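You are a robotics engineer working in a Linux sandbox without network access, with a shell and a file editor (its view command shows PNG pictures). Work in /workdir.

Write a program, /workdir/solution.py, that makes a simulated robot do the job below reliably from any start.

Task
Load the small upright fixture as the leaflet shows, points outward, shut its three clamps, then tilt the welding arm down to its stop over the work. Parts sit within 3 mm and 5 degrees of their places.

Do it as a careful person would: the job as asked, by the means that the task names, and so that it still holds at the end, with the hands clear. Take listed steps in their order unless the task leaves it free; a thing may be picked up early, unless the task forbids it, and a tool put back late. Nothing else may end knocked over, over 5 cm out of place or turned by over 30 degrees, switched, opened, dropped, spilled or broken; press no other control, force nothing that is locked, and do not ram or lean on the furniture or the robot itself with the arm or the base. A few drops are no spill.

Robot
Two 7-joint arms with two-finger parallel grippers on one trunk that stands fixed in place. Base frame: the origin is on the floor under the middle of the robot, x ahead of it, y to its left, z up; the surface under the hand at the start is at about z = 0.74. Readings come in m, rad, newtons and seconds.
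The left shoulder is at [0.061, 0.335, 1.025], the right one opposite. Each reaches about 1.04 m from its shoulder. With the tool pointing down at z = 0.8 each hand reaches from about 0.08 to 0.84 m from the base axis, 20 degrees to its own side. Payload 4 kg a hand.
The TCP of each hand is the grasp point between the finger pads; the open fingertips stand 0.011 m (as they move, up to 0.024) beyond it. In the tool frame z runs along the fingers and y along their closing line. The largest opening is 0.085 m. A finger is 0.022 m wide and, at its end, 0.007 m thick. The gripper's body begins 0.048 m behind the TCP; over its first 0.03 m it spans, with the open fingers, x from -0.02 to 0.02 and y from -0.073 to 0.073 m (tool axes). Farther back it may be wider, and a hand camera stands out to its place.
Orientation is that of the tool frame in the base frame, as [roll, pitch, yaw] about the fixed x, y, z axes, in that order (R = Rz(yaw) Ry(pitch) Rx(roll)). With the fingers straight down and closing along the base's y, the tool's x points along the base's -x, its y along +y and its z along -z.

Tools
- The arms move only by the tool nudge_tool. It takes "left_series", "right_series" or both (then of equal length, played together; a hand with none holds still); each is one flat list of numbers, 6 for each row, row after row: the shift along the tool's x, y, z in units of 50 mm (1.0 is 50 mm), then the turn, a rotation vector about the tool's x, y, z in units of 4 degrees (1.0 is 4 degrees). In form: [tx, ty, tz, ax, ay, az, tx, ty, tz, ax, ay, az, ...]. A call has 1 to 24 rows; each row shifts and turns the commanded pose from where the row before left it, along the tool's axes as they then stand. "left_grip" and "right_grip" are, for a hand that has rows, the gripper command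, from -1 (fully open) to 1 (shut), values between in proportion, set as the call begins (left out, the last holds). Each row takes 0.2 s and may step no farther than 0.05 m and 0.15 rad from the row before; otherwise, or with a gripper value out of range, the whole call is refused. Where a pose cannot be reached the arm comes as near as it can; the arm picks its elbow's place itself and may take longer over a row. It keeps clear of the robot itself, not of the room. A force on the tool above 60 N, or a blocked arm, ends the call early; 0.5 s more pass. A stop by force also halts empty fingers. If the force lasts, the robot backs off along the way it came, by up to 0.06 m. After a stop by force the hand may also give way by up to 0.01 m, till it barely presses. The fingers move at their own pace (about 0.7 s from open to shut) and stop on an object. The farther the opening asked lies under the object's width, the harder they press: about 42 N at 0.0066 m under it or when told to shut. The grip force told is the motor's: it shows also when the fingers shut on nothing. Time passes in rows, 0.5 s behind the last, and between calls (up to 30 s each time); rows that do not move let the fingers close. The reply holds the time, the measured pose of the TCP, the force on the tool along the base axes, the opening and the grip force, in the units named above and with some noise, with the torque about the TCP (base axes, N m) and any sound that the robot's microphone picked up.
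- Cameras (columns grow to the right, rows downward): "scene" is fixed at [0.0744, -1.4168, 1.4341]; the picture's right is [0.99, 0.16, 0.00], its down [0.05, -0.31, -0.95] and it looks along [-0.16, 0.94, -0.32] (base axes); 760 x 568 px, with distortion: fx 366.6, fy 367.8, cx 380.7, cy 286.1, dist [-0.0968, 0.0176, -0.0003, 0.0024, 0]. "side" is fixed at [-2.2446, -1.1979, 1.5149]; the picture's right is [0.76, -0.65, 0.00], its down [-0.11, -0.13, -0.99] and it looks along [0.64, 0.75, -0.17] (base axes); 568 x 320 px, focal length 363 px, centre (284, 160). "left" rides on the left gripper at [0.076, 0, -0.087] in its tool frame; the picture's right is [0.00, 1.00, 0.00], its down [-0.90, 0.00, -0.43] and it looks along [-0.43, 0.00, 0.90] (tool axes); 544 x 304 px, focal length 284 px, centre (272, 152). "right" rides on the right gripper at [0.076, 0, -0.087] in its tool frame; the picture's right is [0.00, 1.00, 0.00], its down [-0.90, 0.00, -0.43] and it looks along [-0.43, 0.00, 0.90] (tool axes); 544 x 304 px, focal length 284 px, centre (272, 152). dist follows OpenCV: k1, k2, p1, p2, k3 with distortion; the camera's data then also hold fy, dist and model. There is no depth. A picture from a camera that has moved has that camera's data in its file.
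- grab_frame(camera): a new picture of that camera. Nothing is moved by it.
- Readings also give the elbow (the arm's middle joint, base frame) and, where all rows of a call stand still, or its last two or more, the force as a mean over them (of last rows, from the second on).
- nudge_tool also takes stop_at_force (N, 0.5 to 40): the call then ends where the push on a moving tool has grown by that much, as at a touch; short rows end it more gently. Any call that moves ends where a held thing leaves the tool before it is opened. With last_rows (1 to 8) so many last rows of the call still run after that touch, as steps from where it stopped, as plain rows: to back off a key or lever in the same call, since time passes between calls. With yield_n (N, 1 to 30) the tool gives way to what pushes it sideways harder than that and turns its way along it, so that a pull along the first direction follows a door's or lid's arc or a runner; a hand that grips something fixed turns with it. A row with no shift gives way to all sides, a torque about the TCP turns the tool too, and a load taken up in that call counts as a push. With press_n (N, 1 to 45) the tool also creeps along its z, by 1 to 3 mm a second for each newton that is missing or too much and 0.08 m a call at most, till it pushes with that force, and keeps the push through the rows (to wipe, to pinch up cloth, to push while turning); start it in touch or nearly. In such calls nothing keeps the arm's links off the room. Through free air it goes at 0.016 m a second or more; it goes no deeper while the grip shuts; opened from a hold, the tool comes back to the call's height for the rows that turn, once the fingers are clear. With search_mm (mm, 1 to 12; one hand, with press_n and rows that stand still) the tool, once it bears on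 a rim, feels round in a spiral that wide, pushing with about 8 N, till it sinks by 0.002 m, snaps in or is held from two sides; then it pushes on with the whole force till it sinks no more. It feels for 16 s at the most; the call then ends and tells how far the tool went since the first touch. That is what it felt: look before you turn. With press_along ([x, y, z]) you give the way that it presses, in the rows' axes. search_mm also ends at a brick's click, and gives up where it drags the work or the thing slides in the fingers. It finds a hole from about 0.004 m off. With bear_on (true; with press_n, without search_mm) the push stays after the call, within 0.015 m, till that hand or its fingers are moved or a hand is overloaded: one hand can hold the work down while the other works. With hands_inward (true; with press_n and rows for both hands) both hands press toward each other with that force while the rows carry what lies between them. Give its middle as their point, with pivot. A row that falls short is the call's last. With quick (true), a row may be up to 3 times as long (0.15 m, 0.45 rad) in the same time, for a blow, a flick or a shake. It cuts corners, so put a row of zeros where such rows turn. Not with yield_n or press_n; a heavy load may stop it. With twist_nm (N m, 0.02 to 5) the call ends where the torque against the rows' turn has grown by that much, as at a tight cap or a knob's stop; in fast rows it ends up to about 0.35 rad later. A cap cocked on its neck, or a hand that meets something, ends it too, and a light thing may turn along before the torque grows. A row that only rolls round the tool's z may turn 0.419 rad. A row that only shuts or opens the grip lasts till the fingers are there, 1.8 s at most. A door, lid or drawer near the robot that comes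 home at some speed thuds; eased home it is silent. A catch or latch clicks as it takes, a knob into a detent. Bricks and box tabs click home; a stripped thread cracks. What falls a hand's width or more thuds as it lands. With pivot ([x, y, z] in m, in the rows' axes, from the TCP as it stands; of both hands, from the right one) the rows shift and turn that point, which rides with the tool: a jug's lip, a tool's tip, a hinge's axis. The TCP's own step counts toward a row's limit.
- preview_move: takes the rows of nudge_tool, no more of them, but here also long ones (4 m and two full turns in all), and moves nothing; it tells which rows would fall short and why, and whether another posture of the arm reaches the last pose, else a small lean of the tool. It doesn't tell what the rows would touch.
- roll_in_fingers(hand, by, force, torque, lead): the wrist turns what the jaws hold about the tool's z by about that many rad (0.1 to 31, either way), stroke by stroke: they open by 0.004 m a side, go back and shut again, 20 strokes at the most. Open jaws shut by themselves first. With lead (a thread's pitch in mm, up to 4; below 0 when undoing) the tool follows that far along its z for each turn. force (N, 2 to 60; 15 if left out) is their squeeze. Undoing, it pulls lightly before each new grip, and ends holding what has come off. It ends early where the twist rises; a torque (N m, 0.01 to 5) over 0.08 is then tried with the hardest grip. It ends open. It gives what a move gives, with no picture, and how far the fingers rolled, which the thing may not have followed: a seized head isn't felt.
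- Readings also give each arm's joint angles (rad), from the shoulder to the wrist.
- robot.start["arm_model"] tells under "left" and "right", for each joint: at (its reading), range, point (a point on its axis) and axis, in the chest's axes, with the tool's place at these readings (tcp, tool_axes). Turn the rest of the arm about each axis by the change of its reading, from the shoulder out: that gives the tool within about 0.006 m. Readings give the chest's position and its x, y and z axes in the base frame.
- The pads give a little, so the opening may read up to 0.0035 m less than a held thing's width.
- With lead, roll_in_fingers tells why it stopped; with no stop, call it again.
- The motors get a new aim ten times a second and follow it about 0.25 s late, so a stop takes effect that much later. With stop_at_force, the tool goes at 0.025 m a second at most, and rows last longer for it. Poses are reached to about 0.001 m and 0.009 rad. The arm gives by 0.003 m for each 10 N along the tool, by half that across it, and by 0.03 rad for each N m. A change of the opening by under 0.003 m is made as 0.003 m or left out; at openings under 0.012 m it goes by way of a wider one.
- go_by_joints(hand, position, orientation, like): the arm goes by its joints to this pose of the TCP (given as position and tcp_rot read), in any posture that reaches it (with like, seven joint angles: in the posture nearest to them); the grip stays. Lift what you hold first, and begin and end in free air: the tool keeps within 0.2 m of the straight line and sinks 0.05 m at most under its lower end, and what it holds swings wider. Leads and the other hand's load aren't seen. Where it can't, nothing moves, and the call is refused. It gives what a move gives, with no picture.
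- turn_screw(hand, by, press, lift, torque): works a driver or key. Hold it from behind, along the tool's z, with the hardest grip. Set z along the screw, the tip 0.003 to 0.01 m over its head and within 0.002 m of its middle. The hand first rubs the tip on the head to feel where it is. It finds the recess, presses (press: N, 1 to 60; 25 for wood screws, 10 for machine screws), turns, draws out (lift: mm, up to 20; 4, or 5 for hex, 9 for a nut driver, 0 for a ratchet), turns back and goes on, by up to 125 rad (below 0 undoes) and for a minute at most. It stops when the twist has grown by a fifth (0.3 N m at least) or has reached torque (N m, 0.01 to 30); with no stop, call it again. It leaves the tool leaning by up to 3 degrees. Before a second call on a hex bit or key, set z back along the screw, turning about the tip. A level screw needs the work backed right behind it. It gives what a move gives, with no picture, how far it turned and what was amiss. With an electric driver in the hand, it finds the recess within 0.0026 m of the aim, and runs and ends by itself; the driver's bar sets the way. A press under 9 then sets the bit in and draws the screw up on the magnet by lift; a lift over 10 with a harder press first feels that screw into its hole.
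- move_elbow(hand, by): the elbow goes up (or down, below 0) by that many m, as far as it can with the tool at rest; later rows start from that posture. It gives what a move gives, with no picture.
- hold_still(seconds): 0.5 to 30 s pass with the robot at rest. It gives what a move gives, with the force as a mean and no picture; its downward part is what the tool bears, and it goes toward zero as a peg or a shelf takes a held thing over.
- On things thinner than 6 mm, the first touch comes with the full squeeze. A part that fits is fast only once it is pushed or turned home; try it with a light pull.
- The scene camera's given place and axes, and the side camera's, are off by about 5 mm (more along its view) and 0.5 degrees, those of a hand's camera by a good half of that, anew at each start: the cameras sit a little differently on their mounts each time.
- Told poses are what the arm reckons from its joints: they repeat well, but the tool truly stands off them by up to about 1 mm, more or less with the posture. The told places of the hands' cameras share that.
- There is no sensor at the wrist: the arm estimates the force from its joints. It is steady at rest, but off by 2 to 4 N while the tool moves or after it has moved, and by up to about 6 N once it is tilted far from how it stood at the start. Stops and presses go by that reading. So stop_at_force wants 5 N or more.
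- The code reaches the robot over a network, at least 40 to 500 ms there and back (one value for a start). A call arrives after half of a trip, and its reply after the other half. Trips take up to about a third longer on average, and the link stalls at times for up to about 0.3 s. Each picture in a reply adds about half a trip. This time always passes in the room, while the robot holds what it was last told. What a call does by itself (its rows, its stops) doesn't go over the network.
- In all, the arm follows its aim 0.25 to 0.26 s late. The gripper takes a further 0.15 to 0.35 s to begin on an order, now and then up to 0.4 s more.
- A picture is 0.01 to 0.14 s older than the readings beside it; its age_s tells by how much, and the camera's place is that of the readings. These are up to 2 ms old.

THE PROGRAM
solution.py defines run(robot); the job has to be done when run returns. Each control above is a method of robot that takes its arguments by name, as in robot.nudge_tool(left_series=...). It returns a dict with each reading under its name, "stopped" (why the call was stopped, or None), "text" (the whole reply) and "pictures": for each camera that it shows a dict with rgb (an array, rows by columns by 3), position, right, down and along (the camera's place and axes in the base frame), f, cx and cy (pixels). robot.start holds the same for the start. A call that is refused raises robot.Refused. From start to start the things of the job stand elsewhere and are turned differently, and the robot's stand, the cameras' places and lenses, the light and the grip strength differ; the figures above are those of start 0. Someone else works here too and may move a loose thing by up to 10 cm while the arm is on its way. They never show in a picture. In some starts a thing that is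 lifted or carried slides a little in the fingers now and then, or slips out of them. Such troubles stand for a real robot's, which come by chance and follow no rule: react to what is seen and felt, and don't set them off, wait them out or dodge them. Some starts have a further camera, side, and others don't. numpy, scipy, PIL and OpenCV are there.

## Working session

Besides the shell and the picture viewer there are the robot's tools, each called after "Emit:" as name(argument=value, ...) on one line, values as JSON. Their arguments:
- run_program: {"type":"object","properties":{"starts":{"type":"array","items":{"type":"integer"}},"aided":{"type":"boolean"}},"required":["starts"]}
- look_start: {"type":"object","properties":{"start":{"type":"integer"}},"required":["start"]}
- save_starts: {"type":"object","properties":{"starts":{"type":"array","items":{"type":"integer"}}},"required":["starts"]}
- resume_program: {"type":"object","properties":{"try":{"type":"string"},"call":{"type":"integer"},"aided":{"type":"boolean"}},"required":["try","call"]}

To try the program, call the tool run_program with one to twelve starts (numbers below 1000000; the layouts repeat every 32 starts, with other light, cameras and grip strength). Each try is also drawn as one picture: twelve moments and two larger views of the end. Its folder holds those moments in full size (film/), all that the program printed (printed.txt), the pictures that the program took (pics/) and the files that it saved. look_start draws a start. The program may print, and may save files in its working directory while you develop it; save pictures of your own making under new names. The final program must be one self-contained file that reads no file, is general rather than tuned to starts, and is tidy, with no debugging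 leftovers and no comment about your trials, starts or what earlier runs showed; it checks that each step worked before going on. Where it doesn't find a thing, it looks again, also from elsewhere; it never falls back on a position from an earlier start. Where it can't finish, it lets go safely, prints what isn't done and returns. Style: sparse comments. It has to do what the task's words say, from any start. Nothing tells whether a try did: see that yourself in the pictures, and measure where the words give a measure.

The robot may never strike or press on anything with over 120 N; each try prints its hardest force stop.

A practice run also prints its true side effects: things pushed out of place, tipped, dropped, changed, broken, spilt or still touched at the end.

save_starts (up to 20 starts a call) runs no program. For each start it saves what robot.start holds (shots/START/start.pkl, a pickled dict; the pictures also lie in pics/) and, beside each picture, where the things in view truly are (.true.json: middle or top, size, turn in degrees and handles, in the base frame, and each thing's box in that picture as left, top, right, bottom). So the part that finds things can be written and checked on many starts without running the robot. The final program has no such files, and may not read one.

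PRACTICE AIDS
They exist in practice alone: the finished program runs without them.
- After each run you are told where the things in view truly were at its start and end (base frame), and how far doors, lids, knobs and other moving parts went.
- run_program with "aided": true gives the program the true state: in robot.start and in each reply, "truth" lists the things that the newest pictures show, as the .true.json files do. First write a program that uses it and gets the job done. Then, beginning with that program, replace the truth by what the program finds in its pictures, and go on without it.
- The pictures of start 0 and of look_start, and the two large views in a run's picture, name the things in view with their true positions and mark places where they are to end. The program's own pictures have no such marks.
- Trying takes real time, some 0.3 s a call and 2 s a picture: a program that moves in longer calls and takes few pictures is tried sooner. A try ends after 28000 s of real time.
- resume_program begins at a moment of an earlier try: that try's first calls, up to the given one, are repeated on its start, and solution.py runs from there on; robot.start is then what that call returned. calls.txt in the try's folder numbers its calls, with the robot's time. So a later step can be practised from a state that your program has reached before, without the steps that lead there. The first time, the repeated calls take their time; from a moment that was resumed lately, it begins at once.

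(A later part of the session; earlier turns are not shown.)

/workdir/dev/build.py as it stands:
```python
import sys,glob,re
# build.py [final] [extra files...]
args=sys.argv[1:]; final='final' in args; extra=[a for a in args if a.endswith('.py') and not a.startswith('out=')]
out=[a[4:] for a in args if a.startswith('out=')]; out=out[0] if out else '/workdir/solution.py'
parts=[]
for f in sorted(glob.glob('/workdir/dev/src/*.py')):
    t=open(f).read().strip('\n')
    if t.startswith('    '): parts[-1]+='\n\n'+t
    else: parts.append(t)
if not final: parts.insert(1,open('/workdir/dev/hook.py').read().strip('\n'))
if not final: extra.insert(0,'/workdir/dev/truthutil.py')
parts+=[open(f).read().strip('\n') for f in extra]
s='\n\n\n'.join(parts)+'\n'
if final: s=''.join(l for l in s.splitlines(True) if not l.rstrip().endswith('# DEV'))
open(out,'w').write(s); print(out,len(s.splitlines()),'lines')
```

```bash
cd /workdir && ls dev dev/src && wc -l dev/src/*.py && cat dev/fakeall.sh && ls runs | tail -20
```

```text
dev:
base0.py
base1.py
build.py
carve.py
fake.py
fakeall.sh
fingfit.py
fit0.py
fix.pkl
fix2.pkl
fixfit.py
hook.py
kin0.py
lay.py
lg.sh
loads.py
mont.py
off.py
partfit.py
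shots.py
show.py
slips.py
src
src_v1
sub.py
t1.py
t2.py
t3.py
t4.py
t5.py
t6.py
t7.py
t8.py
tastray.py
tcal.py
tend.py
thold.py
thold2.py
tloc.py
tpad.py
tpad2.py
tplan.py
tpush.py
tri.py
troute.py
truthutil.py
tsurvey.py
ttube.py
ttube2.py
ttube3.py
zoom.py

dev/src:
10_geom.py
20_model.py
25_parts.py
30_arm.py
40_see.py
50_plan.py
60_watch.py
65_look.py
70_handle.py
80_job.py
   175 dev/src/10_geom.py
   104 dev/src/20_model.py
   124 dev/src/25_parts.py
   207 dev/src/30_arm.py
   244 dev/src/40_see.py
   333 dev/src/50_plan.py
   184 dev/src/60_watch.py
   205 dev/src/65_look.py
   424 dev/src/70_handle.py
   216 dev/src/80_job.py
  2216 total
#!/bin/bash
# fakeall.sh starts...
cd /workdir; python dev/build.py out=/tmp/sol.py >/dev/null
export NOBUILD=1 OMP_NUM_THREADS=1 OPENBLAS_NUM_THREADS=1
echo ${@:-$(seq 0 21)} | tr ' ' '\n' | xargs -P2 -I{} sh -c 'timeout 270 python -W ignore dev/fake.py {} || echo {} TIMEOUT' 2>&1 | sort -n
014_start0
014_start1
014_start10
014_start11
014_start2
014_start3
014_start4
014_start5
014_start8
014_start9
015_start1
015_start12
015_start13
015_start14
015_start15
015_start16
015_start4
015_start6
015_start7
015_start9
```

```bash
cd /workdir && (nohup bash dev/fakeall.sh > /tmp/fakeall.txt 2>&1 &) ; cat dev/src/10_geom.py dev/src/20_model.py dev/src/25_parts.py
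```

```text
"""Loads the upright fixture, shuts its clamps and tilts the welding arm down.

Lengths are in mm, angles in degrees, poses are 4 x 4 matrices. The world frame is the fixture's:
origin on the bench between the nests, x toward the welding arm, y to the left, z up.
"""
import heapq
import itertools
import math
from collections import Counter, namedtuple
from contextlib import suppress
from copy import copy
from dataclasses import dataclass, replace
from functools import cached_property, lru_cache, partial

import cv2
import numpy as np
from numpy.linalg import inv, norm
from scipy.spatial import ConvexHull
from scipy.spatial.transform import Rotation


class Setback(Exception):
    """A step did not work out; the job goes on from what a new look shows."""


class Lost(Setback):
    """A part is not where it was thought to be."""

    def __init__(self, part, how='is not where it was'):
        super().__init__(f'the {part.kind.name} {how}')
        self.part = part


class Missing(Exception):
    """A search has found nothing."""


class NoWay(Setback):
    """No motion was found for a step; nothing has been touched."""


# ---------------------------------------------------------------- geometry

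CORNERS = np.array(list(itertools.product((-1., 1.), repeat=3)))


def unit(v):
    return v / np.maximum(norm(v, axis=-1, keepdims=True), 1e-9)


def frame(axes, origin=(0, 0, 0)):
    pose = np.eye(4)
    pose[:3, :3], pose[:3, 3] = axes, origin
    return pose


def shift(x=0., y=0., z=0.):
    return frame(np.eye(3), (x, y, z))


def twist(v):
    return frame(cv2.Rodrigues(np.radians(np.array(v[3:6], float)))[0], v[:3])


def turn(x=0., y=0., z=0.):
    return twist((0, 0, 0, x, y, z))


def about(point, rotation):
    return shift(*point) @ rotation @ inv(shift(*point))


def change(a, b):
    """Shift and rotation vector from pose a to pose b, in a's axes."""
    d = inv(a) @ b
    return np.r_[d[:3, 3], Rotation.from_matrix(d[:3, :3]).as_rotvec(degrees=True)]


def roll_pitch_yaw(pose):
    yaw = math.atan2(pose[1, 0], pose[0, 0])
    rest = turn(z=-math.degrees(yaw)) @ pose
    return [math.atan2(-rest[1, 2], rest[1, 1]), math.atan2(-rest[2, 0], rest[0, 0]), yaw]


def apart(a, b):
    d = change(a, b)
    return norm(d[:3]), norm(d[3:])


def carry(pose, points):
    return np.asarray(points, float) @ pose[:3, :3].T + pose[:3, 3]


def dense(path, step, angle):
    """The poses along a path, at most step and angle apart."""
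    poses = [path[0]]
    for a, b in zip(path, path[1:]):
        d = change(a, b)
        n = max(1, int(np.ceil(max(norm(d[:3]) / step, norm(d[3:]) / angle) - 1e-6)))
        poses += [a @ twist(d * k / n) for k in range(1, n + 1)]
    return np.array(poses)


def straightened(path):
    """A path without the poses at which it just goes on as before."""
    bends = [b for a, b, c in zip(path, path[1:], path[2:]) if norm(change(a, b) - change(b, c)) > 0.01]
    return path[:1] + bends + path[1:][-1:]


def box(x0, x1, y0, y1, z0, z1):
    """A box is the matrix that maps the cube CORNERS onto it."""
    low, high = np.array([x0, y0, z0]), np.array([x1, y1, z1])
    return frame(np.diag(np.abs(high - low) / 2), (low + high) / 2)


def rod(a, b, wide, thick=None):
    a, b = np.asarray(a, float), np.asarray(b, float)
    side = unit(np.cross(b - a, (1, 1e-4, 1e-3)))
    rods = np.zeros(a.shape[:-1] + (4, 4))
    rods[..., :3, :] = np.stack([np.cross(side, unit(b - a)) * wide, side * (thick or wide),
                                 (b - a) / 2, (a + b) / 2], -1)
    rods[..., 3, 3] = 1
    return rods


def gaps(boxes, others, reach):
    """For each row of boxes, its least separation from the others, capped at reach."""
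    flat = boxes.reshape(-1, 4, 4)
    size, other_size = np.abs(flat[:, :3, :3]).sum(2) + reach, np.abs(others[:, :3, :3]).sum(2)
    near = np.ones((len(flat), len(others)), bool)
    for k in range(3):
        near &= np.abs(flat[:, k, 3, None] - others[:, k, 3]) < size[:, k, None] + other_size[:, k]
    i, j = np.nonzero(near)
    a, b = flat[i, :3, :3], others[j, :3, :3]
    u, v = unit(a.transpose(0, 2, 1)), unit(b.transpose(0, 2, 1))
    axes = unit(np.concatenate([u, v, np.cross(u[:, :, None], v[:, None]).reshape(-1, 9, 3) + 1e-7], 1))
    between = np.abs(axes @ (flat[i, :3, 3:] - others[j, :3, 3:]))[..., 0]
    least = np.full(len(flat), float(reach))
    np.minimum.at(least, i, (between - np.abs(axes @ a).sum(2) - np.abs(axes @ b).sum(2)).max(1))
    return least.reshape(len(boxes), -1).min(1)


def lowest(boxes):
    """For each row of boxes, the height of its lowest corner."""
    return (boxes[..., 2, 3] - np.abs(boxes[..., 2, :3]).sum(-1)).min(-1)


def hidden(points, eye, boxes, skin=0.8):
    """Which points the boxes, shrunk by skin, hide from the eye."""
    to_cube = inv(boxes)
    start = np.einsum('bij,pj->pbi', to_cube[:, :3, :3], points) + to_cube[:, :3, 3]
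    ray = to_cube[:, :3, :3] @ eye + to_cube[:, :3, 3] - start + 1e-9
    half = np.maximum(1 - skin / norm(boxes[:, :3, :3], axis=1), 0.2)
    a, b = (-half - start) / ray, (half - start) / ray
    return (np.minimum(a, b).max(2).clip(0, None) < np.maximum(a, b).min(2).clip(None, 1)).any(1)


def edges_of(vertices):
    """A convex solid's edges: two ends, two face normals, and (shows as an outline, shows as a crease, slack)."""
    vertices = np.array(vertices, float)
    hull = ConvexHull(vertices)
    normals = hull.equations[:, :3]
    return np.array([[*vertices[np.intersect1d(hull.simplices[i], hull.simplices[j])], normals[i], normals[j],
                      (1, normals[i] @ normals[j] < 0.5, 0)]
                     for i in range(len(normals)) for j in hull.neighbors[i]
                     if j < i and normals[i] @ normals[j] < 0.999])


def line_edges(corners, normal, slack=0.):
    """The edges along a run of corners, which show from the side that the normal points to."""
    return np.array([[a, b, normal, normal, (0, 1, slack)] for a, b in zip(corners, corners[1:])], float)


def box_edges(boxes):
    return np.concatenate([edges_of(carry(b, CORNERS)) for b in boxes])
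# ---------------------------------------------------------------- the hand

DOWN = turn(y=180)
OPEN, CLEAR = 85., 22.
PADS = np.array([0., 0, 13])


def backed(tool, distance):
    return tool @ shift(z=-distance)


def tip(width):
    """How far the fingertips stand beyond the TCP at an opening."""
    return 23.9 - 0.93 * (56.94 - np.sqrt(57.15 ** 2 - (width / 2 - 4.9) ** 2))


@lru_cache(None)
def hand_boxes(width):
    t, h, k = tip(width), width / 2, width / OPEN
    finger = [box(-11, 11, h, h + 7.5, t - 38, t), box(-11, 11, h, h + 14, t - 38, t - 6),
              box(-14, 14, h, h + 22, t - 55, t - 38), rod((0, h + 8, t - 45), (0, 13, -80), 20, 6),
              rod((0, h + 17 + 6 * k, t - 48), (0, 55 + 11 * k, -66 - 20 * k), 14, 8)]
    body = [box(-20, 20, -44, 44, -100, -48), box(-52, -30, -19, 19, -117, -80),
            box(35, 66, -6, 6, -122, -98), rod((73.1, 0, -86), (84.8, 0, -106.8), 13.5, 15),
            box(35, 73, -46, 46, -160, -134), box(-25, 25, -55, 55, -195, -155)]
    wrist = [turn(z=a) @ box(-41, 41, -17, 17, -300, -92) for a in (0, 45, 90, 135)]
    return np.array(finger + [turn(z=180) @ b for b in finger] + body + wrist)


PAD_EDGES = np.concatenate([line_edges(np.multiply(corners, (1, side, 1)), (1, 0, -1)) for side in (1, -1) for corners in (
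    [(11, 44.25, -25.9), (11, 49.5, -25.9), (11, 49.5, 8.3), (11, 44.25, 8.3), (11, 44.25, -25.9)],
    [(9.3, 42.5, 10.8), (-10.5, 42.5, 10.8), (-10.5, 42.5, -20)])])


# ---------------------------------------------------------------- the fixture

MIRROR = np.diag([1., -1, 1, 1])
NEST_Y, NEST_Z = 75.2, 29.8


def both(boxes):
    return list(boxes) + [MIRROR @ b for b in boxes]


BARS = both([shift(y=NEST_Y) @ turn(z=a) @ box(26.2, 32.2, -18, 18, NEST_Z, 33.2) for a in (0, 90, 180, 270)])
STOPS = both([box(9, 18.9, 57.3, 62.35, 124.5, 178.8)]) + [box(8.4, 18.3, -27.9, 27.9, 69, 84.5)]
PLATES = both([box(-32, 32, NEST_Y - 32, NEST_Y + 32, 25, NEST_Z), box(13.6, 19, 57.4, 167.7, 124.5, 178.4),
               box(19.9, 40.7, 125.2, 145.05, 6.7, 178.3)]) + [
    box(-39.7, 54.9, -169.9, 169.9, 0, 6.7), box(-89.6, 19, -27.5, 27.5, 64, 69),
    box(56, 155.3, -30.1, 54.8, 0, 5.9)]
FITTINGS = both([box(-8, 14, 114, 158, 143, 161), box(10, 14, 114, 130, 136, 168), box(-4, 6, 99, 114, 147, 157),
                 box(-12, 12, NEST_Y - 12, NEST_Y + 12, 6.7, 25)]) + [
    box(-84, -41, -9, 9, 69, 92), box(-56, -41, -16, 16, 69, 73), box(-41, -23.5, -5, 5, 77, 87), box(-46, -20, -12, 12, 6.7, 64),
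    box(105, 145, -14, 44, 5.9, 102)]
FIXTURE = np.array(BARS + STOPS + PLATES + FITTINGS)
FIXTURE_EDGES = box_edges(BARS + STOPS + PLATES)
BENCH = box(-900, 900, -1200, 1200, -100, 0)
BENCH_TOP = (-159, 420, -303, 470)
BEYOND = box(-200, 250, 480, 900, 0, 100)
LEAFLETS = np.array([box(253, 600, -232, 232, 118, 136), rod((280, 0, 130), (466, 0, 409), 16, 224),
                     box(270, 900, 250, 1200, 0, 330), *both([box(253, 600, 208, 227, 0, 120)])])


def on_bench(points):
    return ((points[..., :2] > BENCH_TOP[::2]) & (points[..., :2] < BENCH_TOP[1::2])).all(-1)


def brink(points):
    """How far points lie from the bench's open edges."""
    return (points[..., :2] - BENCH_TOP[::2]).min(-1)


class Lever:
    """A handle that swings about the z axis of its hinge; its x axis points to the grip when it is open."""

    def __init__(self, name, colour, hinge, radius, travel, boxes):
        self.name, self.colour, self.hinge, self.radius, self.travel = name, colour, hinge, radius, travel
        self.shape, self.angle, self.home = np.array(boxes), 0., False

    def pose(self, angle):
        return self.hinge @ turn(z=angle)

    def grip(self, angle):
        return carry(self.pose(angle), (self.radius, 0, 0))

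    def boxes(self):
        return self.pose(self.angle) @ self.shape


def clamp_levers():
    shape = [box(0, 30, -4.5, 4.5, -3.5, 3.5), box(29, 61, -5, 5, -5, 5), box(35, 55, -7, 7, -7, 7)]
    left = shift(-3.5, 148.5, 152) @ turn(z=201.7) @ turn(x=180)
    right = shift(-3.5, -148.5, 152) @ turn(z=158.3)
    middle = shift(-73.5, 0, 87) @ turn(x=90) @ turn(z=67.6)
    return [Lever(name + ' clamp', 'red', hinge, 45, 98, shape)
            for name, hinge in (('left', left), ('right', right), ('middle', middle))]


def welding_arm():
    hinge = shift(125, 8, 85) @ turn(x=90) @ turn(z=90)
    shape = [box(116, 134, -1, 17, 85, 245), box(108, 142, -9, 25, 236, 270), box(114, 136, -3, 19, 268, 317),
             rod((112, -1, 242), (52, -51, 188), 11), rod((135, 15, 250), (172, 38, 272), 11),
             rod((172, 40, 272), (150, 42, 90), 12)]
    return Lever('welding arm', 'orange', hinge, 208, 50, inv(hinge) @ np.array(shape))
# ---------------------------------------------------------------- the parts

class Kind:
    """A part's shape, its symmetries, the ways it can rest on the bench and the ways to take hold of it.
    ways_round are turns of it that look much alike."""

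    def __init__(self, name, width, solids, boxes, symmetries, rests, grasps, edges=None, ways_round=(np.eye(4),)):
        self.name, self.width, self.solids = name, width, [np.array(s, float) for s in solids]
        self.edges = np.concatenate([edges_of(s) for s in solids]) if edges is None else edges
        self.points = np.concatenate(self.solids)
        self.middle = (self.points.min(0) + self.points.max(0)) / 2
        self.boxes, self.symmetries, self.rests, self.ways_round = np.array(boxes), symmetries, rests, ways_round
        self.shades = self.boxes[:len(solids) * (len(solids) > 1)]
        self.grasps = [(cost, pose @ shift(z=-tip(width))) for cost, pose in grasps]

    def every_grasp(self, more=()):
        """The costs and the poses of its grasps, and some more, under each of its symmetries."""
        costs, poses = zip(*[(cost, s @ pose) for s in self.symmetries for cost, pose in (*more, *self.grasps)])
        return np.array(costs), np.array(poses)


class Part:
    def __init__(self, kind, pose):
        self.kind, self.pose, self.slot = kind, pose, None

    @property
    def middle(self):
        return carry(self.pose, self.kind.middle)

    def boxes(self):
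        return self.pose @ self.kind.boxes

    def outline(self):
        """Points that a good picture of it takes in."""
        return carry(self.pose, np.unique(self.kind.points.round(-1), axis=0) * 0.9 + 0.1 * self.kind.middle)

    def viewing_distance(self):
        return 170 + 0.6 * np.ptp(self.outline(), axis=0).max()


def ways_of(kind, pose):
    """The poses that look much like this one, but for those that stand on the point."""
    return [pose @ way for way in kind.ways_round if (pose @ way)[2, 2] > -0.5]


def nearby(part, reach):
    """The poses of a part that is pushed up to so far and turned a little."""
    offsets = np.arange(-reach, reach + 1, 2)
    places = part.middle * (1, 1, 0) + [(x, y, 0) for x in offsets for y in offsets]
    return strewn(shift(*-part.middle[:2]) @ part.pose, places, offsets[np.abs(offsets) < 9])


def strewn(pose, places, yaws):
    poses = np.tile([turn(z=yaw) @ pose for yaw in yaws], (len(places), 1, 1, 1))
    poses[..., :3, 3] += places[:, None]
    return poses.reshape(-1, 4, 4)


def square(half, z):
    return [(a * half, b * half, z) for a in (-1, 1) for b in (-1, 1)]


def tube(half, bore, low, high, slope, placed=np.eye(4)):
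    """The corners and the edges of a square tube with rounded corners whose upper end is cut at a slope."""
    def at(x, y, upper):
        return carry(placed, (x, y, high + slope * y if upper else low))

    sides = [turn(z=a)[:2, :2] for a in (0, 90, 180, 270, 0)]
    solid = [at(*side @ (half, y * half), upper) for side in sides[:4] for y in (-0.81, 0.81) for upper in (0, 1)]
    edges = [edges_of(solid)]
    edges[0][:, 4, 2] = np.where(norm(edges[0][:, 0] - edges[0][:, 1], axis=1) > 50, 1.2, 0.25)
    for side, y in itertools.product(sides[:4], (-0.85, 0.85)):
        border = [at(*side @ (half - 0.2, y * half), upper) for upper in (0, 1)]
        edges.append(line_edges(border, placed[:3, :2] @ side[:, 0], 1.2))
    for upper, normal in enumerate(((0, 0, -1), (0, -slope, 1))):
        edges.append(line_edges([at(*side @ (bore, bore), upper) for side in sides], placed[:3, :3] @ normal, 0.25))
    return solid, np.concatenate(edges)


def corner_rise(lean):
    """How far the middle of a leaning fingertip stands above its lowest corner."""
    return 11 * abs(np.sin(np.radians(lean)))


def foot_kind():
    grasps = [(max(-lean, 2.5 * lean) / 100 + 2 * (lean < -50),
               shift(lean / 8, 0, 6.8 + corner_rise(lean)) @ turn(y=-lean) @ DOWN)
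              for lean in (-64, -56, -50, -45, -40, -32, -22, -11, 0, 11, 22)]
    return Kind('foot', 18.4, [square(25, 0) + square(25, 5), square(9.2, 5) + square(9.2, 18.7) + square(7, 22)],
                [box(-25, 25, -25, 25, 0, 5), box(-9.2, 9.2, -9.2, 9.2, 5, 22)],
                [turn(z=a) for a in (0, 90, 180, 270)], [np.eye(4)], grasps)


def upright_kind():
    solid, edges = tube(12.5, 9.3, 0, 171.3, 1)
    grasps = [(abs(lean) / 60, turn(z=a) @ shift(lean / 8 - 6, 0, 138) @ turn(y=-lean) @ DOWN)
              for a in (0, 180) for lean in (0, 12, 24)]
    for a, lean, z, flip in itertools.product((0, 90, 180, 270), (50, 62, 75, 90, 108, 126), (55, 80, 105, 130, 146), (0, 180)):
        grasps.append((abs(z - 105) / 60 + abs(lean - 62) / 80 + flip / 600, turn(z=a)
                       @ shift(10 - corner_rise(90 - lean), 0, z) @ turn(y=-lean) @ DOWN @ turn(z=flip)))
    ways_round = [about((0, 0, 86), turn(x=b)) @ turn(z=a) for a in (0, 180, 90, 270) for b in (0, 180)]
    lying = [shift(-86, 0, 12.5) @ turn(y=90) @ way for way in ways_round]
    boxes = [box(-12.5, 12.5, y, 12.5, low, high) for y, low, high in ((-12.5, 0, 160), (-5, 160, 173), (4, 173, 185))]
    return Kind('upright', 25, [solid], boxes, [np.eye(4)], lying, grasps, edges, ways_round)


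def cross_kind():
    solid, edges = tube(10, 7.7, -62, 62, 0, turn(x=90))
    grasps = [(abs(y) / 100 + abs(lean) / 60 + (z > -5) * 0.2,
               shift(0, y, z + corner_rise(lean)) @ turn(x=lean) @ turn(z=90) @ DOWN)
              for y in (-50, -40, -32, -24, 0, 24, 36, 50) for lean in (-30, -22, -15, -8, 0, 8, 15, 22, 30) for z in (-7.5, -2)]
    return Kind('cross tube', 20, [solid], [box(-10, 10, -62, 62, -10, 10)],
                [turn(y=a) @ turn(z=b) for a in (0, 90, 180, 270) for b in (0, 180)],
                [shift(z=10) @ turn(z=90)], grasps, edges)


FOOT, UPRIGHT, CROSS = foot_kind(), upright_kind(), cross_kind()
NEEDED = {FOOT: 2, UPRIGHT: 2, CROSS: 1}


def dangles(kind, hold):
    """Whether it is an upright held by its top. That topples if it drops clear of the fingers."""
    return kind is UPRIGHT and hold[2, 2] < -0.8
```

```bash
cd /workdir && cat dev/src/70_handle.py
```

```text
# ---------------------------------------------------------------- moving parts

@dataclass(eq=False)
class Place:
    """Where a part is to stand. It comes in by one of the ways, each a list of offsets, and is let go at one of
    the releases; both come with a cost. A place without a name is a spot on the bench."""
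    name: str
    kind: Kind
    pose: np.ndarray
    ways: list
    releases: list
    slack: float = 30.  # how far above its release a part may bear on something
    play: float = 3.  # how far from its pose along x it may stand before it is clamped
    spread: float = 14.  # how far the fingers open
    lean: float = 95.  # how far the hand may lean from the vertical
    part: Part = None

    def fault(self, pose):
        """The distance and the angle by which a part is off this place."""
        offset = carry(pose, self.kind.middle) - carry(self.pose, self.kind.middle)
        return offset, min(apart(pose @ s, self.pose)[1] for s in self.kind.symmetries)

    def take(self, part):
        self.part, part.slot = part, self

    def holds(self, pose):
        offset, angle = self.fault(pose)
        return (np.abs(offset) < (self.play, 4, 3)).all() and angle < 6


def fixture_slots():
    feet, uprights = [], []
    for name, side in (('right', -1), ('left', 1)):
        nest = shift(0, side * NEST_Y, NEST_Z)
        ways = [(0, [shift(-60, side * 3, 22), shift(z=9)]),
                (0.4, [shift(-75, side * 3, 20) @ about(nest[:3, 3], turn(y=20)), shift(-25, 0, 9), shift(z=8)]),
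                (1, [shift(-85, side * 3, 12) @ about(nest[:3, 3], turn(y=12)), shift(-55, 0, 6), shift(z=6)])]
        feet.append(Place(name + ' foot', FOOT, nest, ways, [(0, nest)], slack=1.9, spread=8))
        pose = shift(z=5) @ nest @ turn(z=90 - 90 * side)
        ways = [(0, [shift(x, side * 1.5, z) for x, z in ((-70, 1), (-58, 30), (-1.5, 30))])]
        releases = [(0, shift(-0.3, side * 0.7) @ pose)]
        uprights.append(Place(name + ' upright', UPRIGHT, pose, ways, releases, slack=6, play=5, lean=32))
    # The hand only fits between the uprights leaning toward the robot, so the tube is set down on its near edge.
    releases = [(lean / 40 + abs(x + 7) / 10, shift(x, 0, 79) @ about((-8, 0, -8), turn(y=-lean)))
                for lean in (0, 6, 10, 14, 18, 22) for x in (-3, -5, -7, -9)]
    ways = [(0, [shift(z=155), shift(z=132)])]
    return feet + uprights + [Place('cross tube', CROSS, shift(-1.6, 0, 79), ways, releases, slack=3, play=11, spread=6, lean=45)]


class Transfer(namedtuple('Transfer', 'arm grasp pick place release way route', defaults=[()])):
    """A part's move: the grasp in its frame, the tool's pose at the pick, and where and by which way it is let go."""

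    @property
    def path(self):
        return [offset @ self.release @ self.grasp for offset in (*self.way, np.eye(4))]

    @property
    def approach(self):
        return [backed(self.pick, CLEAR), self.pick, shift(z=LIFT) @ self.pick]


LIFT = 15
Station = namedtuple('Station', 'place release way')


class Planner(Watch):
    """Chooses arms, grasps and spots on the bench that take a part to its slot, and the routes between them."""

    def __init__(self, robot):
        super().__init__(robot)
        self.failures = []

    def cramp(self, part, tools, steps, width, least):
        """The cost of the hand's nearness to other things over the steps(tools); infinite under the least clearance."""
        hand, obstacles, gap = hand_boxes(round(width)), self.obstacles([part])[:-1], np.full(len(tools), 12.)
        for poses in steps(tools):
            live = np.flatnonzero(gap > least)
            for batch in np.array_split(live, 1 + len(live) // 1000) if len(live) else ():
                boxes = poses[batch, None] @ hand
                fingers, body = lowest(boxes[:, :10]), lowest(boxes[:, 10:])
                gap[batch] = np.min([gap[batch], gaps(boxes, obstacles, 12), 12 * (fingers > 1), body - 8], 0)
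        return np.where(gap > least, 3 / np.maximum(gap, least), np.inf)

    def stretch(self, tools, lean):
        """A first guess at the cost of some tool poses, for each arm."""
        span = np.stack([arm.chain.span(inv(arm.base) @ tools) for arm in self.arms_in_use], -1)
        cost = np.maximum(0, 320 - span) / 60 + np.maximum(0, span - 660) / 80
        for k, arm in enumerate(self.arms_in_use):
            cost[..., k] += 0.2 * arm.parked + self.misgiving(arm, tools)
        able = (span > 258) & (span < 725) & (-tools[..., 2, 2, None] > np.cos(np.radians(lean)))
        return np.where(able, cost, np.inf)

    def misgiving(self, arm, tools):
        """The extra cost of poses near which something has failed before."""
        return sum(1.5 * (norm((tools - pose) * (60, 60, 60, 1), axis=(-2, -1)) < 20) for other, pose in self.failures if other is arm)

    def picks(self, part, poses, grasps):
        """The costs, by pose, grasp and arm, of taking hold of a part."""
        tools = poses[:, None] @ grasps
        costs = self.stretch(tools, 68 if part.kind is FOOT else 53)
        able = np.isfinite(costs).any(2)
        costs[able] += self.cramp(part, tools[able], lambda t: (t, backed(t, CLEAR / 2), backed(t, CLEAR), shift(z=LIFT) @ t),
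                                  part.kind.width + 14, 1.2)[:, None]
        return costs

    def stance(self, part, grasps):
        """The pose in which a part is best taken hold of, and the costs of that.
        Fingers that close askew swivel a foot, and roll a lying tube onto an edge."""
        kind, poses = part.kind, [part.pose]
        axis = part.pose[:3, np.ptp(kind.points, axis=0).argmax()]
        if kind is FOOT:
            poses += [part.pose @ turn(z=angle) for angle in (-6, 6, -12, 12, -18, 18, -25, 25)]
        elif abs(axis[2]) < 0.3:
            poses += [shift(z=kind.width / 11) @ about(part.middle, turn(*angle * axis)) @ part.pose for angle in (-12, 12)]
        costs = self.picks(part, np.array(poses), grasps)
        costs[1:] += 1.6 + np.arange(len(poses) - 1)[:, None, None] // 2 / 3
        best = costs.min((1, 2)).argmin()
        return poses[best], costs[best]

    def puts(self, part, place, grasps):
        """A place's stations and the costs, by station, grasp and arm, of putting a part there and drawing back."""
        more, releases = map(np.array, zip(*place.releases))
        tools = releases[:, None] @ grasps
        reach = self.stretch(tools, place.lean) + more[:, None, None]
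        able, stations, costs = np.isfinite(reach).any(2), [], []
        for cost, way in place.ways:
            offsets = dense([offset @ place.pose for offset in way] + [place.pose], 15, 5)[::-1] @ inv(place.pose)
            stations += [Station(place, release, way) for release in releases]
            costs.append(reach + cost)
            costs[-1][able] += self.cramp(part, tools[able], lambda t: (offset @ t for offset in offsets),
                                          part.kind.width + place.spread, 0.5)[:, None]
        return stations, np.concatenate(costs)

    def spots(self, part, goal):
        """The place made of free spots on the bench, on the way to a goal, at which a part can be set down."""
        kind, free = part.kind, self.free.astype(np.uint8)
        for b in np.concatenate([self.things([part]), self.clutter]):
            corners = np.stack(BENCH_GRID.index(carry(b, CORNERS))[::-1], 1).astype(np.int32)
            cv2.fillConvexPoly(free, cv2.convexHull(corners), 0)
        room, points = cv2.distanceTransform(free, cv2.DIST_L2, 3) * BENCH_GRID.cell, BENCH_GRID.points[::8, ::8]
        cost = np.maximum(0, 85 - room[::8, ::8]) / 40 + np.maximum(0, 135 - brink(points)) / 120
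        order = cost + (roundabout(points, part.middle) + roundabout(points, goal - (100, 0, 0))) / 500
        order[(room[::8, ::8] < 36) | (points[..., 0] > 190)] = np.inf
        rests = [max((rest @ s for rest in kind.rests for s in kind.symmetries), key=lambda r: r[2, :3] @ part.pose[2, :3])]
        releases = []
        for _ in range(16):
            k = np.unravel_index(order.argmin(), order.shape)
            if np.isfinite(order[k]):
                poses = (shift(*points[k]) @ turn(z=yaw) @ rest for yaw in range(0, 360, 30)
                         for rest in rests + [np.eye(4)] * (kind is UPRIGHT))
                topple = np.maximum(0, 110 - brink(points[k])) / 40
                releases += [(cost[k] + topple * (kind is UPRIGHT and pose[2, 2] > 0.9), pose) for pose in poses
                             if room[BENCH_GRID.index(carry(pose, kind.points))].min() > 12]
            order[norm(points - points[k], axis=2) < 60] = np.inf
        if not releases:
            raise NoWay('no free spot on the bench')
        return Place('', kind, np.eye(4), [(0, [shift(z=38)])], releases)

    def plan(self, part, slot):
        """The first transfer on a part's way to its slot, with regrips if need be. Without a slot it is just set down."""
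        kind, holder = part.kind, next((arm for arm in self.arms if arm.load is part), None)
        costs, grasps = kind.every_grasp([(np.inf, inv(holder.hold))] if holder else [])
        if holder:
            pose, first = part.pose, np.full((len(grasps), len(self.arms_in_use)), np.inf)
            first[0, self.arms_in_use.index(holder)] = 0
        else:
            pose, first = self.stance(part, grasps)
            first += costs[:, None]
        some, cheapest = np.argsort(first.min(1))[:1 if holder else 20], partial(self.cheapest, part, pose)
        if not slot:
            return cheapest(grasps[some], first[None, some], *self.puts(part, self.spots(part, part.middle), grasps[some]))
        goals, last = self.puts(part, slot, grasps)
        turns, count = np.array(kind.symmetries), len(grasps) // len(kind.symmetries)
        twins = norm((inv(turns)[:, None] @ turns)[:, :, None] - turns, axis=(3, 4)).argmin(2)
        goals = [goal._replace(release=goal.release @ s) for s in inv(turns) for goal in goals]
        last = np.concatenate([last[:, np.add.outer(twin * count, range(count)).ravel()] for twin in twins])
        if direct := cheapest(grasps, first[None], goals, last, 30 if holder else 10):
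            return direct
        some = np.unique(np.r_[some, np.argsort(last.min((0, 2)) + costs)[:30], np.argsort(costs)[:24]])
        spots, middle = self.puts(part, self.spots(part, slot.pose[:3, 3]), grasps[some])
        picks = self.picks(part, np.array([spot.release for spot in spots]), grasps[some]) + costs[some, None]
        return cheapest(grasps[some], np.r_[picks, first[None, some]], spots + goals, np.r_[middle, last[:, some]])

    def hemmed_in(self, slot):
        """The loose parts of other kinds that the hand could hardly get at once a slot is filled."""
        loose = [part for part in self.parts if not part.slot and part.kind is not slot.kind]
        self.parts.append(Part(slot.kind, slot.pose))
        costs = [self.stance(part, part.kind.every_grasp()[1])[1].min() for part in loose]
        log('   hemmed', np.array(costs))  # DEV
        self.parts.pop()
        return [part for part, cost in zip(loose, costs) if cost > 1.8]

    def cheapest(self, part, pose, grasps, picks, stations, puts, bound=999):
        """The first transfer of the best chain, if that costs less than a bound. Spots come first both in picks and in stations;
        then follows the part's own pose in picks, and the goals in stations. Chains are tried out in the order of their
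        guessed costs, and what one trial shows corrects the guesses for similar transfers."""
        start, releases = len(picks) - 1, np.array([station.release for station in stations])
        poses, nodes = np.r_[releases[:start], [pose]], np.where(np.arange(len(stations)) < start, np.arange(len(stations)), -1)
        ends = np.array([carry(station.way[0] @ station.release, part.kind.middle) for station in stations])
        ahead, edges = np.where(nodes < 0, 0, np.inf), []
        for sources, count in ((range(start), 12), (range(start), 12), ([start], 2000)):
            known = ahead.copy()
            for k in sources:
                turning = np.degrees(np.arccos(((releases[:, :3, :3] * poses[k, :3, :3]).sum((1, 2)) / 2 - 0.5).clip(-1, 1)))
                way = 3 + roundabout(ends, carry(poses[k], part.kind.middle)) / 350 + turning / 200
                guess = picks[k] + puts + way[:, None, None]
                for arm in range(picks.shape[2]):
                    total = (guess[..., arm] + known[:, None]).ravel()
                    best = [n for n in np.argpartition(total, min(count, total.size - 1))[:count] if np.isfinite(total[n])]
                    edges += [(k, *divmod(n, len(grasps)), arm, guess[..., arm].flat[n]) for n in best]
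                    if k < start:
                        ahead[k] = min(ahead[k], total.min())
        if not edges:
            return None
        *indices, cost = np.unique(edges, axis=0).T
        source, station, grasp, arm = np.array(indices, int)
        target, stage, trials, effort = nodes[station], np.zeros(len(cost), int), {}, 0
        traits = [(tools[:, :3, [0, 2, 3]] * (1, 1.6, 1 / 130)).reshape(-1, 9)
                  for tools in (poses[source] @ grasps[grasp], releases[station] @ grasps[grasp])]
        while effort < 700:
            doubted, to_go = cost + (2 - stage) * effort / 120, np.r_[np.full(start + 1, np.inf), 0]
            for _ in range(4):
                np.minimum.at(to_go, source, doubted + to_go[target])
            if to_go[start] > bound:
                break
            chain = []
            while not chain or target[chain[-1]] >= 0:
                chain.append(np.where(source == (target[chain[-1]] if chain else start), doubted + to_go[target], np.inf).argmin())
            e = min(chain[::-1], key=lambda e: stage[e])
            if stage[e] == 2:
                log('   chain', effort, [(trials[e].arm.name, trials[e].release[:3, 3].round(), cost[e].round(1)) for e in chain])  # DEV
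                return trials[chain[0]]
            held = source[e] == start and self.arms_in_use[arm[e]].load is part
            if stage[e] == 0:
                trials[e] = Transfer(self.arms_in_use[arm[e]], grasps[grasp[e]], poses[source[e]] @ grasps[grasp[e]], *stations[station[e]])
                surprise, causes = self.try_postures(trials[e], held)
            else:
                trials[e], surprise = self.try_route(part, trials[e], held)
                causes = (0, 1)
            log('   trial', stage[e], trials[e].arm.name, pp(trials[e].pick @ inv(DOWN)), pp(trials[e].path[-1] @ inv(DOWN)), cost[e].round(1), round(surprise, 1), causes)  # DEV
            likeness = np.exp(-sum(((traits[k] - traits[k][e]) ** 2).sum(1) for k in causes)) * (arm == arm[e]) * (stage <= stage[e])
            cost = np.maximum(1, cost + likeness * min(surprise, 4) / 2)
            cost[e] += surprise - min(surprise, 4) / 2
            effort += 1 + stage[e] * (8 if surprise < np.inf else 24)
            stage[e] += 1
        return None

    def least_strain(self, arm, path, from_here=False):
        if from_here:
            return self.strain(arm, arm.joints[None], dense(path, 45, 10), self.surroundings(arm))[0][0]
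        postures = self.postures(arm, path, planning=True)
        return postures[0][0] if postures else np.inf

    def try_postures(self, transfer, held):
        """How much more awkward than usual a transfer is for the arm, and at which of its ends."""
        arm, path = transfer.arm, transfer.path
        apiece = 0 if held else self.least_strain(arm, transfer.approach), self.least_strain(arm, path)
        if max(apiece) == np.inf:
            return np.inf, [np.argmax(apiece)]
        lattice = Lattice(shift(z=30) @ transfer.pick, path[0], np.zeros(3), (0, 0, 1))
        in_one = (self.least_strain(arm, [transfer.pick, *lattice.sketch(turned), *path], held) + k
                  for k, turned in enumerate(lattice.turns))
        return next((total for total in in_one if total < 4 + max(apiece)), 4 + max(apiece)) - 0.7, (0, 1)

    def accessible(self, part, transfer):
        """Whether the open hand can come in from free air to a transfer's pick."""
        arm, lying = transfer.arm, transfer.pick @ inv(transfer.grasp) @ part.kind.boxes
        obstacles = np.r_[self.surroundings(arm, True, [part]), lying]
        return any(any(self.exits(arm, q, transfer.approach[0], obstacles, hand_boxes(part.kind.width + 14)))
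                   for _, q in self.postures(arm, transfer.approach, planning=True)[:2])

    def try_route(self, part, transfer, held):
        """A transfer with its route, and how much worse than usual that is."""
        arm, start = transfer.arm, transfer.pick if held else transfer.approach[-1]
        q = [arm.joints] if held else [q for _, q in self.postures(arm, transfer.approach[::-1], planning=True)]
        if not held and not self.accessible(part, transfer):
            return transfer, np.inf
        route = q and self.route(arm, np.array(q), start, transfer.path, part, inv(transfer.grasp), planning=True)
        if not route:
            return transfer, np.inf
        usual = 0.5 + roundabout(start[:3, 3], transfer.path[0][:3, 3]) / 200 + transfer.path[0][2, 3] / 120
        return transfer._replace(route=route.poses), (route.cost - usual) / 2


def squared(hold):
    """A part's pose in the hand once the pads have centred it and turned its nearest face to them."""
    axis = hold[:3, np.abs(hold[1, :3]).argmax()]
    spin = np.degrees(np.cross(axis * np.sign(axis[1]), (0, 1, 0)))
    hold = about(PADS, turn(*spin)) @ hold
    return shift(y=-hold[1, 3]) @ hold


class Handler(Planner):
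    """Picks and places."""

    def pick(self, part, plan):
        """Takes hold of a part, unless it turns out to lie otherwise than the plan assumes."""
        arm, kind, reach = plan.arm, part.kind, inv(part.pose) @ plan.pick
        self.inspect(arm, part, plan.pick, [*plan.approach, *plan.route, *plan.path])
        distance, angle = apart(plan.pick, part.pose @ reach)
        if distance > 6 or angle > 5:
            return
        arm.grip(kind.width + 14)
        self.travel(arm, plan._replace(pick=part.pose @ reach).approach, [*plan.route, *plan.path])
        self.tag = 'confirm ' + kind.name  # DEV
        self.locate(part, [self.snap(arm)], 6, glimpse=True)
        lying, tool = part.pose, part.pose @ reach
        arm.go([backed(tool, 12)], step=5, touch=10)
        arm.go([backed(tool, 4)], step=3, touch=8, trim=True)
        arm.move([tool], step=2, touch=8, trim=True)
        if apart(arm.tool, tool)[0] > 3:
            raise Setback('the fingers met something')
        arm.grip(0)
        if abs(arm.width - kind.width + 1) > 3:
            raise Lost(part, 'was not between the fingers')
        arm.load, arm.hold, arm.down = part, squared(inv(arm.tool) @ tool @ inv(plan.grasp)), -arm.tool[2, :3]
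        rest = arm.tool @ arm.hold
        arm.go([shift(z=LIFT) @ arm.tool], step=5, touch=20)
        self.check_hold(arm)
        slide, pivot = apart(inv(arm.hold) @ shift(*PADS), plan.grasp @ shift(*PADS))
        if slide > 7.5 or pivot > 9:
            self.lower(arm, rest)
            self.let_go(arm, lying, 14)
            arm.go([backed(arm.tool, CLEAR)], step=5, touch=12)

    def lower(self, arm, release, slack=0.):
        """Lowers the load until it bears on something; returns how far above its release that is."""
        tool, height = release @ inv(arm.hold), arm.load.middle[2] - carry(release, arm.load.kind.middle)[2]
        arm.go([shift(z=height) @ tool], step=3, touch=10)
        stops = [z for z in (height - 4, height - 9, 12, 6) if 5 < z < height - 3]
        for z in sorted(stops, reverse=True) + [-3, -8, -14]:
            for _ in range(3):
                before = arm.tool[2, 3]
                trouble = arm.move([shift(z=z) @ tool], step=2 if before - tool[2, 3] < 45 else 4, touch=7, trim=True)
                arm.mind_load()
                height = arm.tool[2, 3] - tool[2, 3]
                if not trouble or height < slack or before - arm.tool[2, 3] < 0.7:
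                    break
            if trouble:
                log('lowered to', round(height, 2))  # DEV
                return height
        arm.hold = inv(tool) @ shift(z=10) @ release
        raise Setback('nothing bears the part')

    @staticmethod
    def let_go(arm, release, spread):
        part, arm.load = arm.load, None
        part.pose = shift(*(part.middle - carry(release, part.kind.middle))[:2]) @ release
        arm.grip(part.kind.width + spread)

    def drop_off(self):
        """Sets a load down right where it is."""
        for arm in self.arms:
            if part := arm.load:
                arm.move([shift(z=-5 - lowest(part.boxes())) @ arm.tool], step=3, touch=7)
                self.let_go(arm, part.pose, 14)
                raise Lost(part, 'had to be set down')

    def refitted(self, plan):
        """The plan for the hold as it now is, if the hand still fits."""
        arm, place = plan.arm, plan.place
        route = [arm.tool, *(pose @ inv(arm.hold @ plan.grasp) for pose in plan.route[1:])]
        plan = plan._replace(grasp=inv(arm.hold), route=route)
        same_way = replace(place, ways=[(0, plan.way)], releases=[(0, plan.release)])
        return plan if np.isfinite(self.puts(arm.load, same_way, plan.grasp[None])[1]).any() else None

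    def passable(self, plan):
        """Whether the arm, as it now stands with its load, can go a plan's route and path."""
        arm = plan.arm
        gap = gaps(dense(plan.route, 10, 3)[:, None] @ arm.boxes(), self.surroundings(arm), 9)
        return gap.min() > min(3, gap[0] - 1, gap[-1] - 1) and self.least_strain(arm, [*plan.route, *plan.path], True) < np.inf

    def put(self, plan):
        """Brings the load to its place and lets go, unless it has slid so far that the plan no longer holds."""
        arm, place, part = plan.arm, plan.place, plan.arm.load
        self.drive(arm, plan.route)
        for k in range(len(plan.way)):
            if k:
                arm.go([plan.path[k]], step=5, touch=10)
            if 0 < k < len(plan.way) - 1 and arm.dangling:
                continue
            self.check_hold(arm)
            if (plan := self.refitted(plan)) is None:
                return
            if apart(arm.tool, plan.path[k])[0] > 2:
                arm.go([plan.path[k]], step=4, touch=10)
        for x, y in [(0, 0), (0, 0), (0, 1.3), (0, -1.3), (1.3, 0), (-1.3, 0)]:
            if self.lower(arm, shift(x, y) @ plan.release, place.slack * bool(place.name)) < place.slack:
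                break
            arm.go([shift(z=12) @ arm.tool], step=4)
            self.check_hold(arm)
        else:
            arm.go([plan.way[-1] @ plan.release @ inv(arm.hold)], step=5, touch=15)
            raise Setback(f'the {part.kind.name} does not go home')
        self.let_go(arm, plan.release, place.spread)
        if place.name:
            place.take(part)
        arm.go([offset @ arm.tool for offset in plan.way[::-1]], step=5, touch=12)
        if place.name:
            self.settle(arm, place)

    def settle(self, arm, slot):
        """Checks how a part stands in its slot after it was let go."""
        self.tag = 'settle ' + slot.kind.name  # DEV
        slot.part.pose = shift(*(slot.part.middle - carry(slot.pose, slot.kind.middle))[:2]) @ slot.pose
        self.check_slot(slot, [self.snap(arm)], glimpse=True)

    def sits(self, slot, views, glimpse=False):
        """Whether a slot's part sits right. If the views leave a doubt, a closer look from two sides decides."""
        part, expected = slot.part, slot.part.pose
        with suppress(Lost):
            self.locate(part, views, 4, tilt=1, shade=0.7, glimpse=glimpse)
            log('slot', slot.name, *slot.fault(part.pose))  # DEV
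            if slot.holds(part.pose):
                return True
        part.pose = expected
        self.examine(part)
        log('slot again', slot.name, *slot.fault(part.pose))  # DEV
        return slot.holds(part.pose)

    def check_slot(self, slot, views, glimpse=False):
        if not self.sits(slot, views, glimpse):
            slot.part.slot = slot.part = None
            raise Setback(f'the {slot.name} does not sit right')
```

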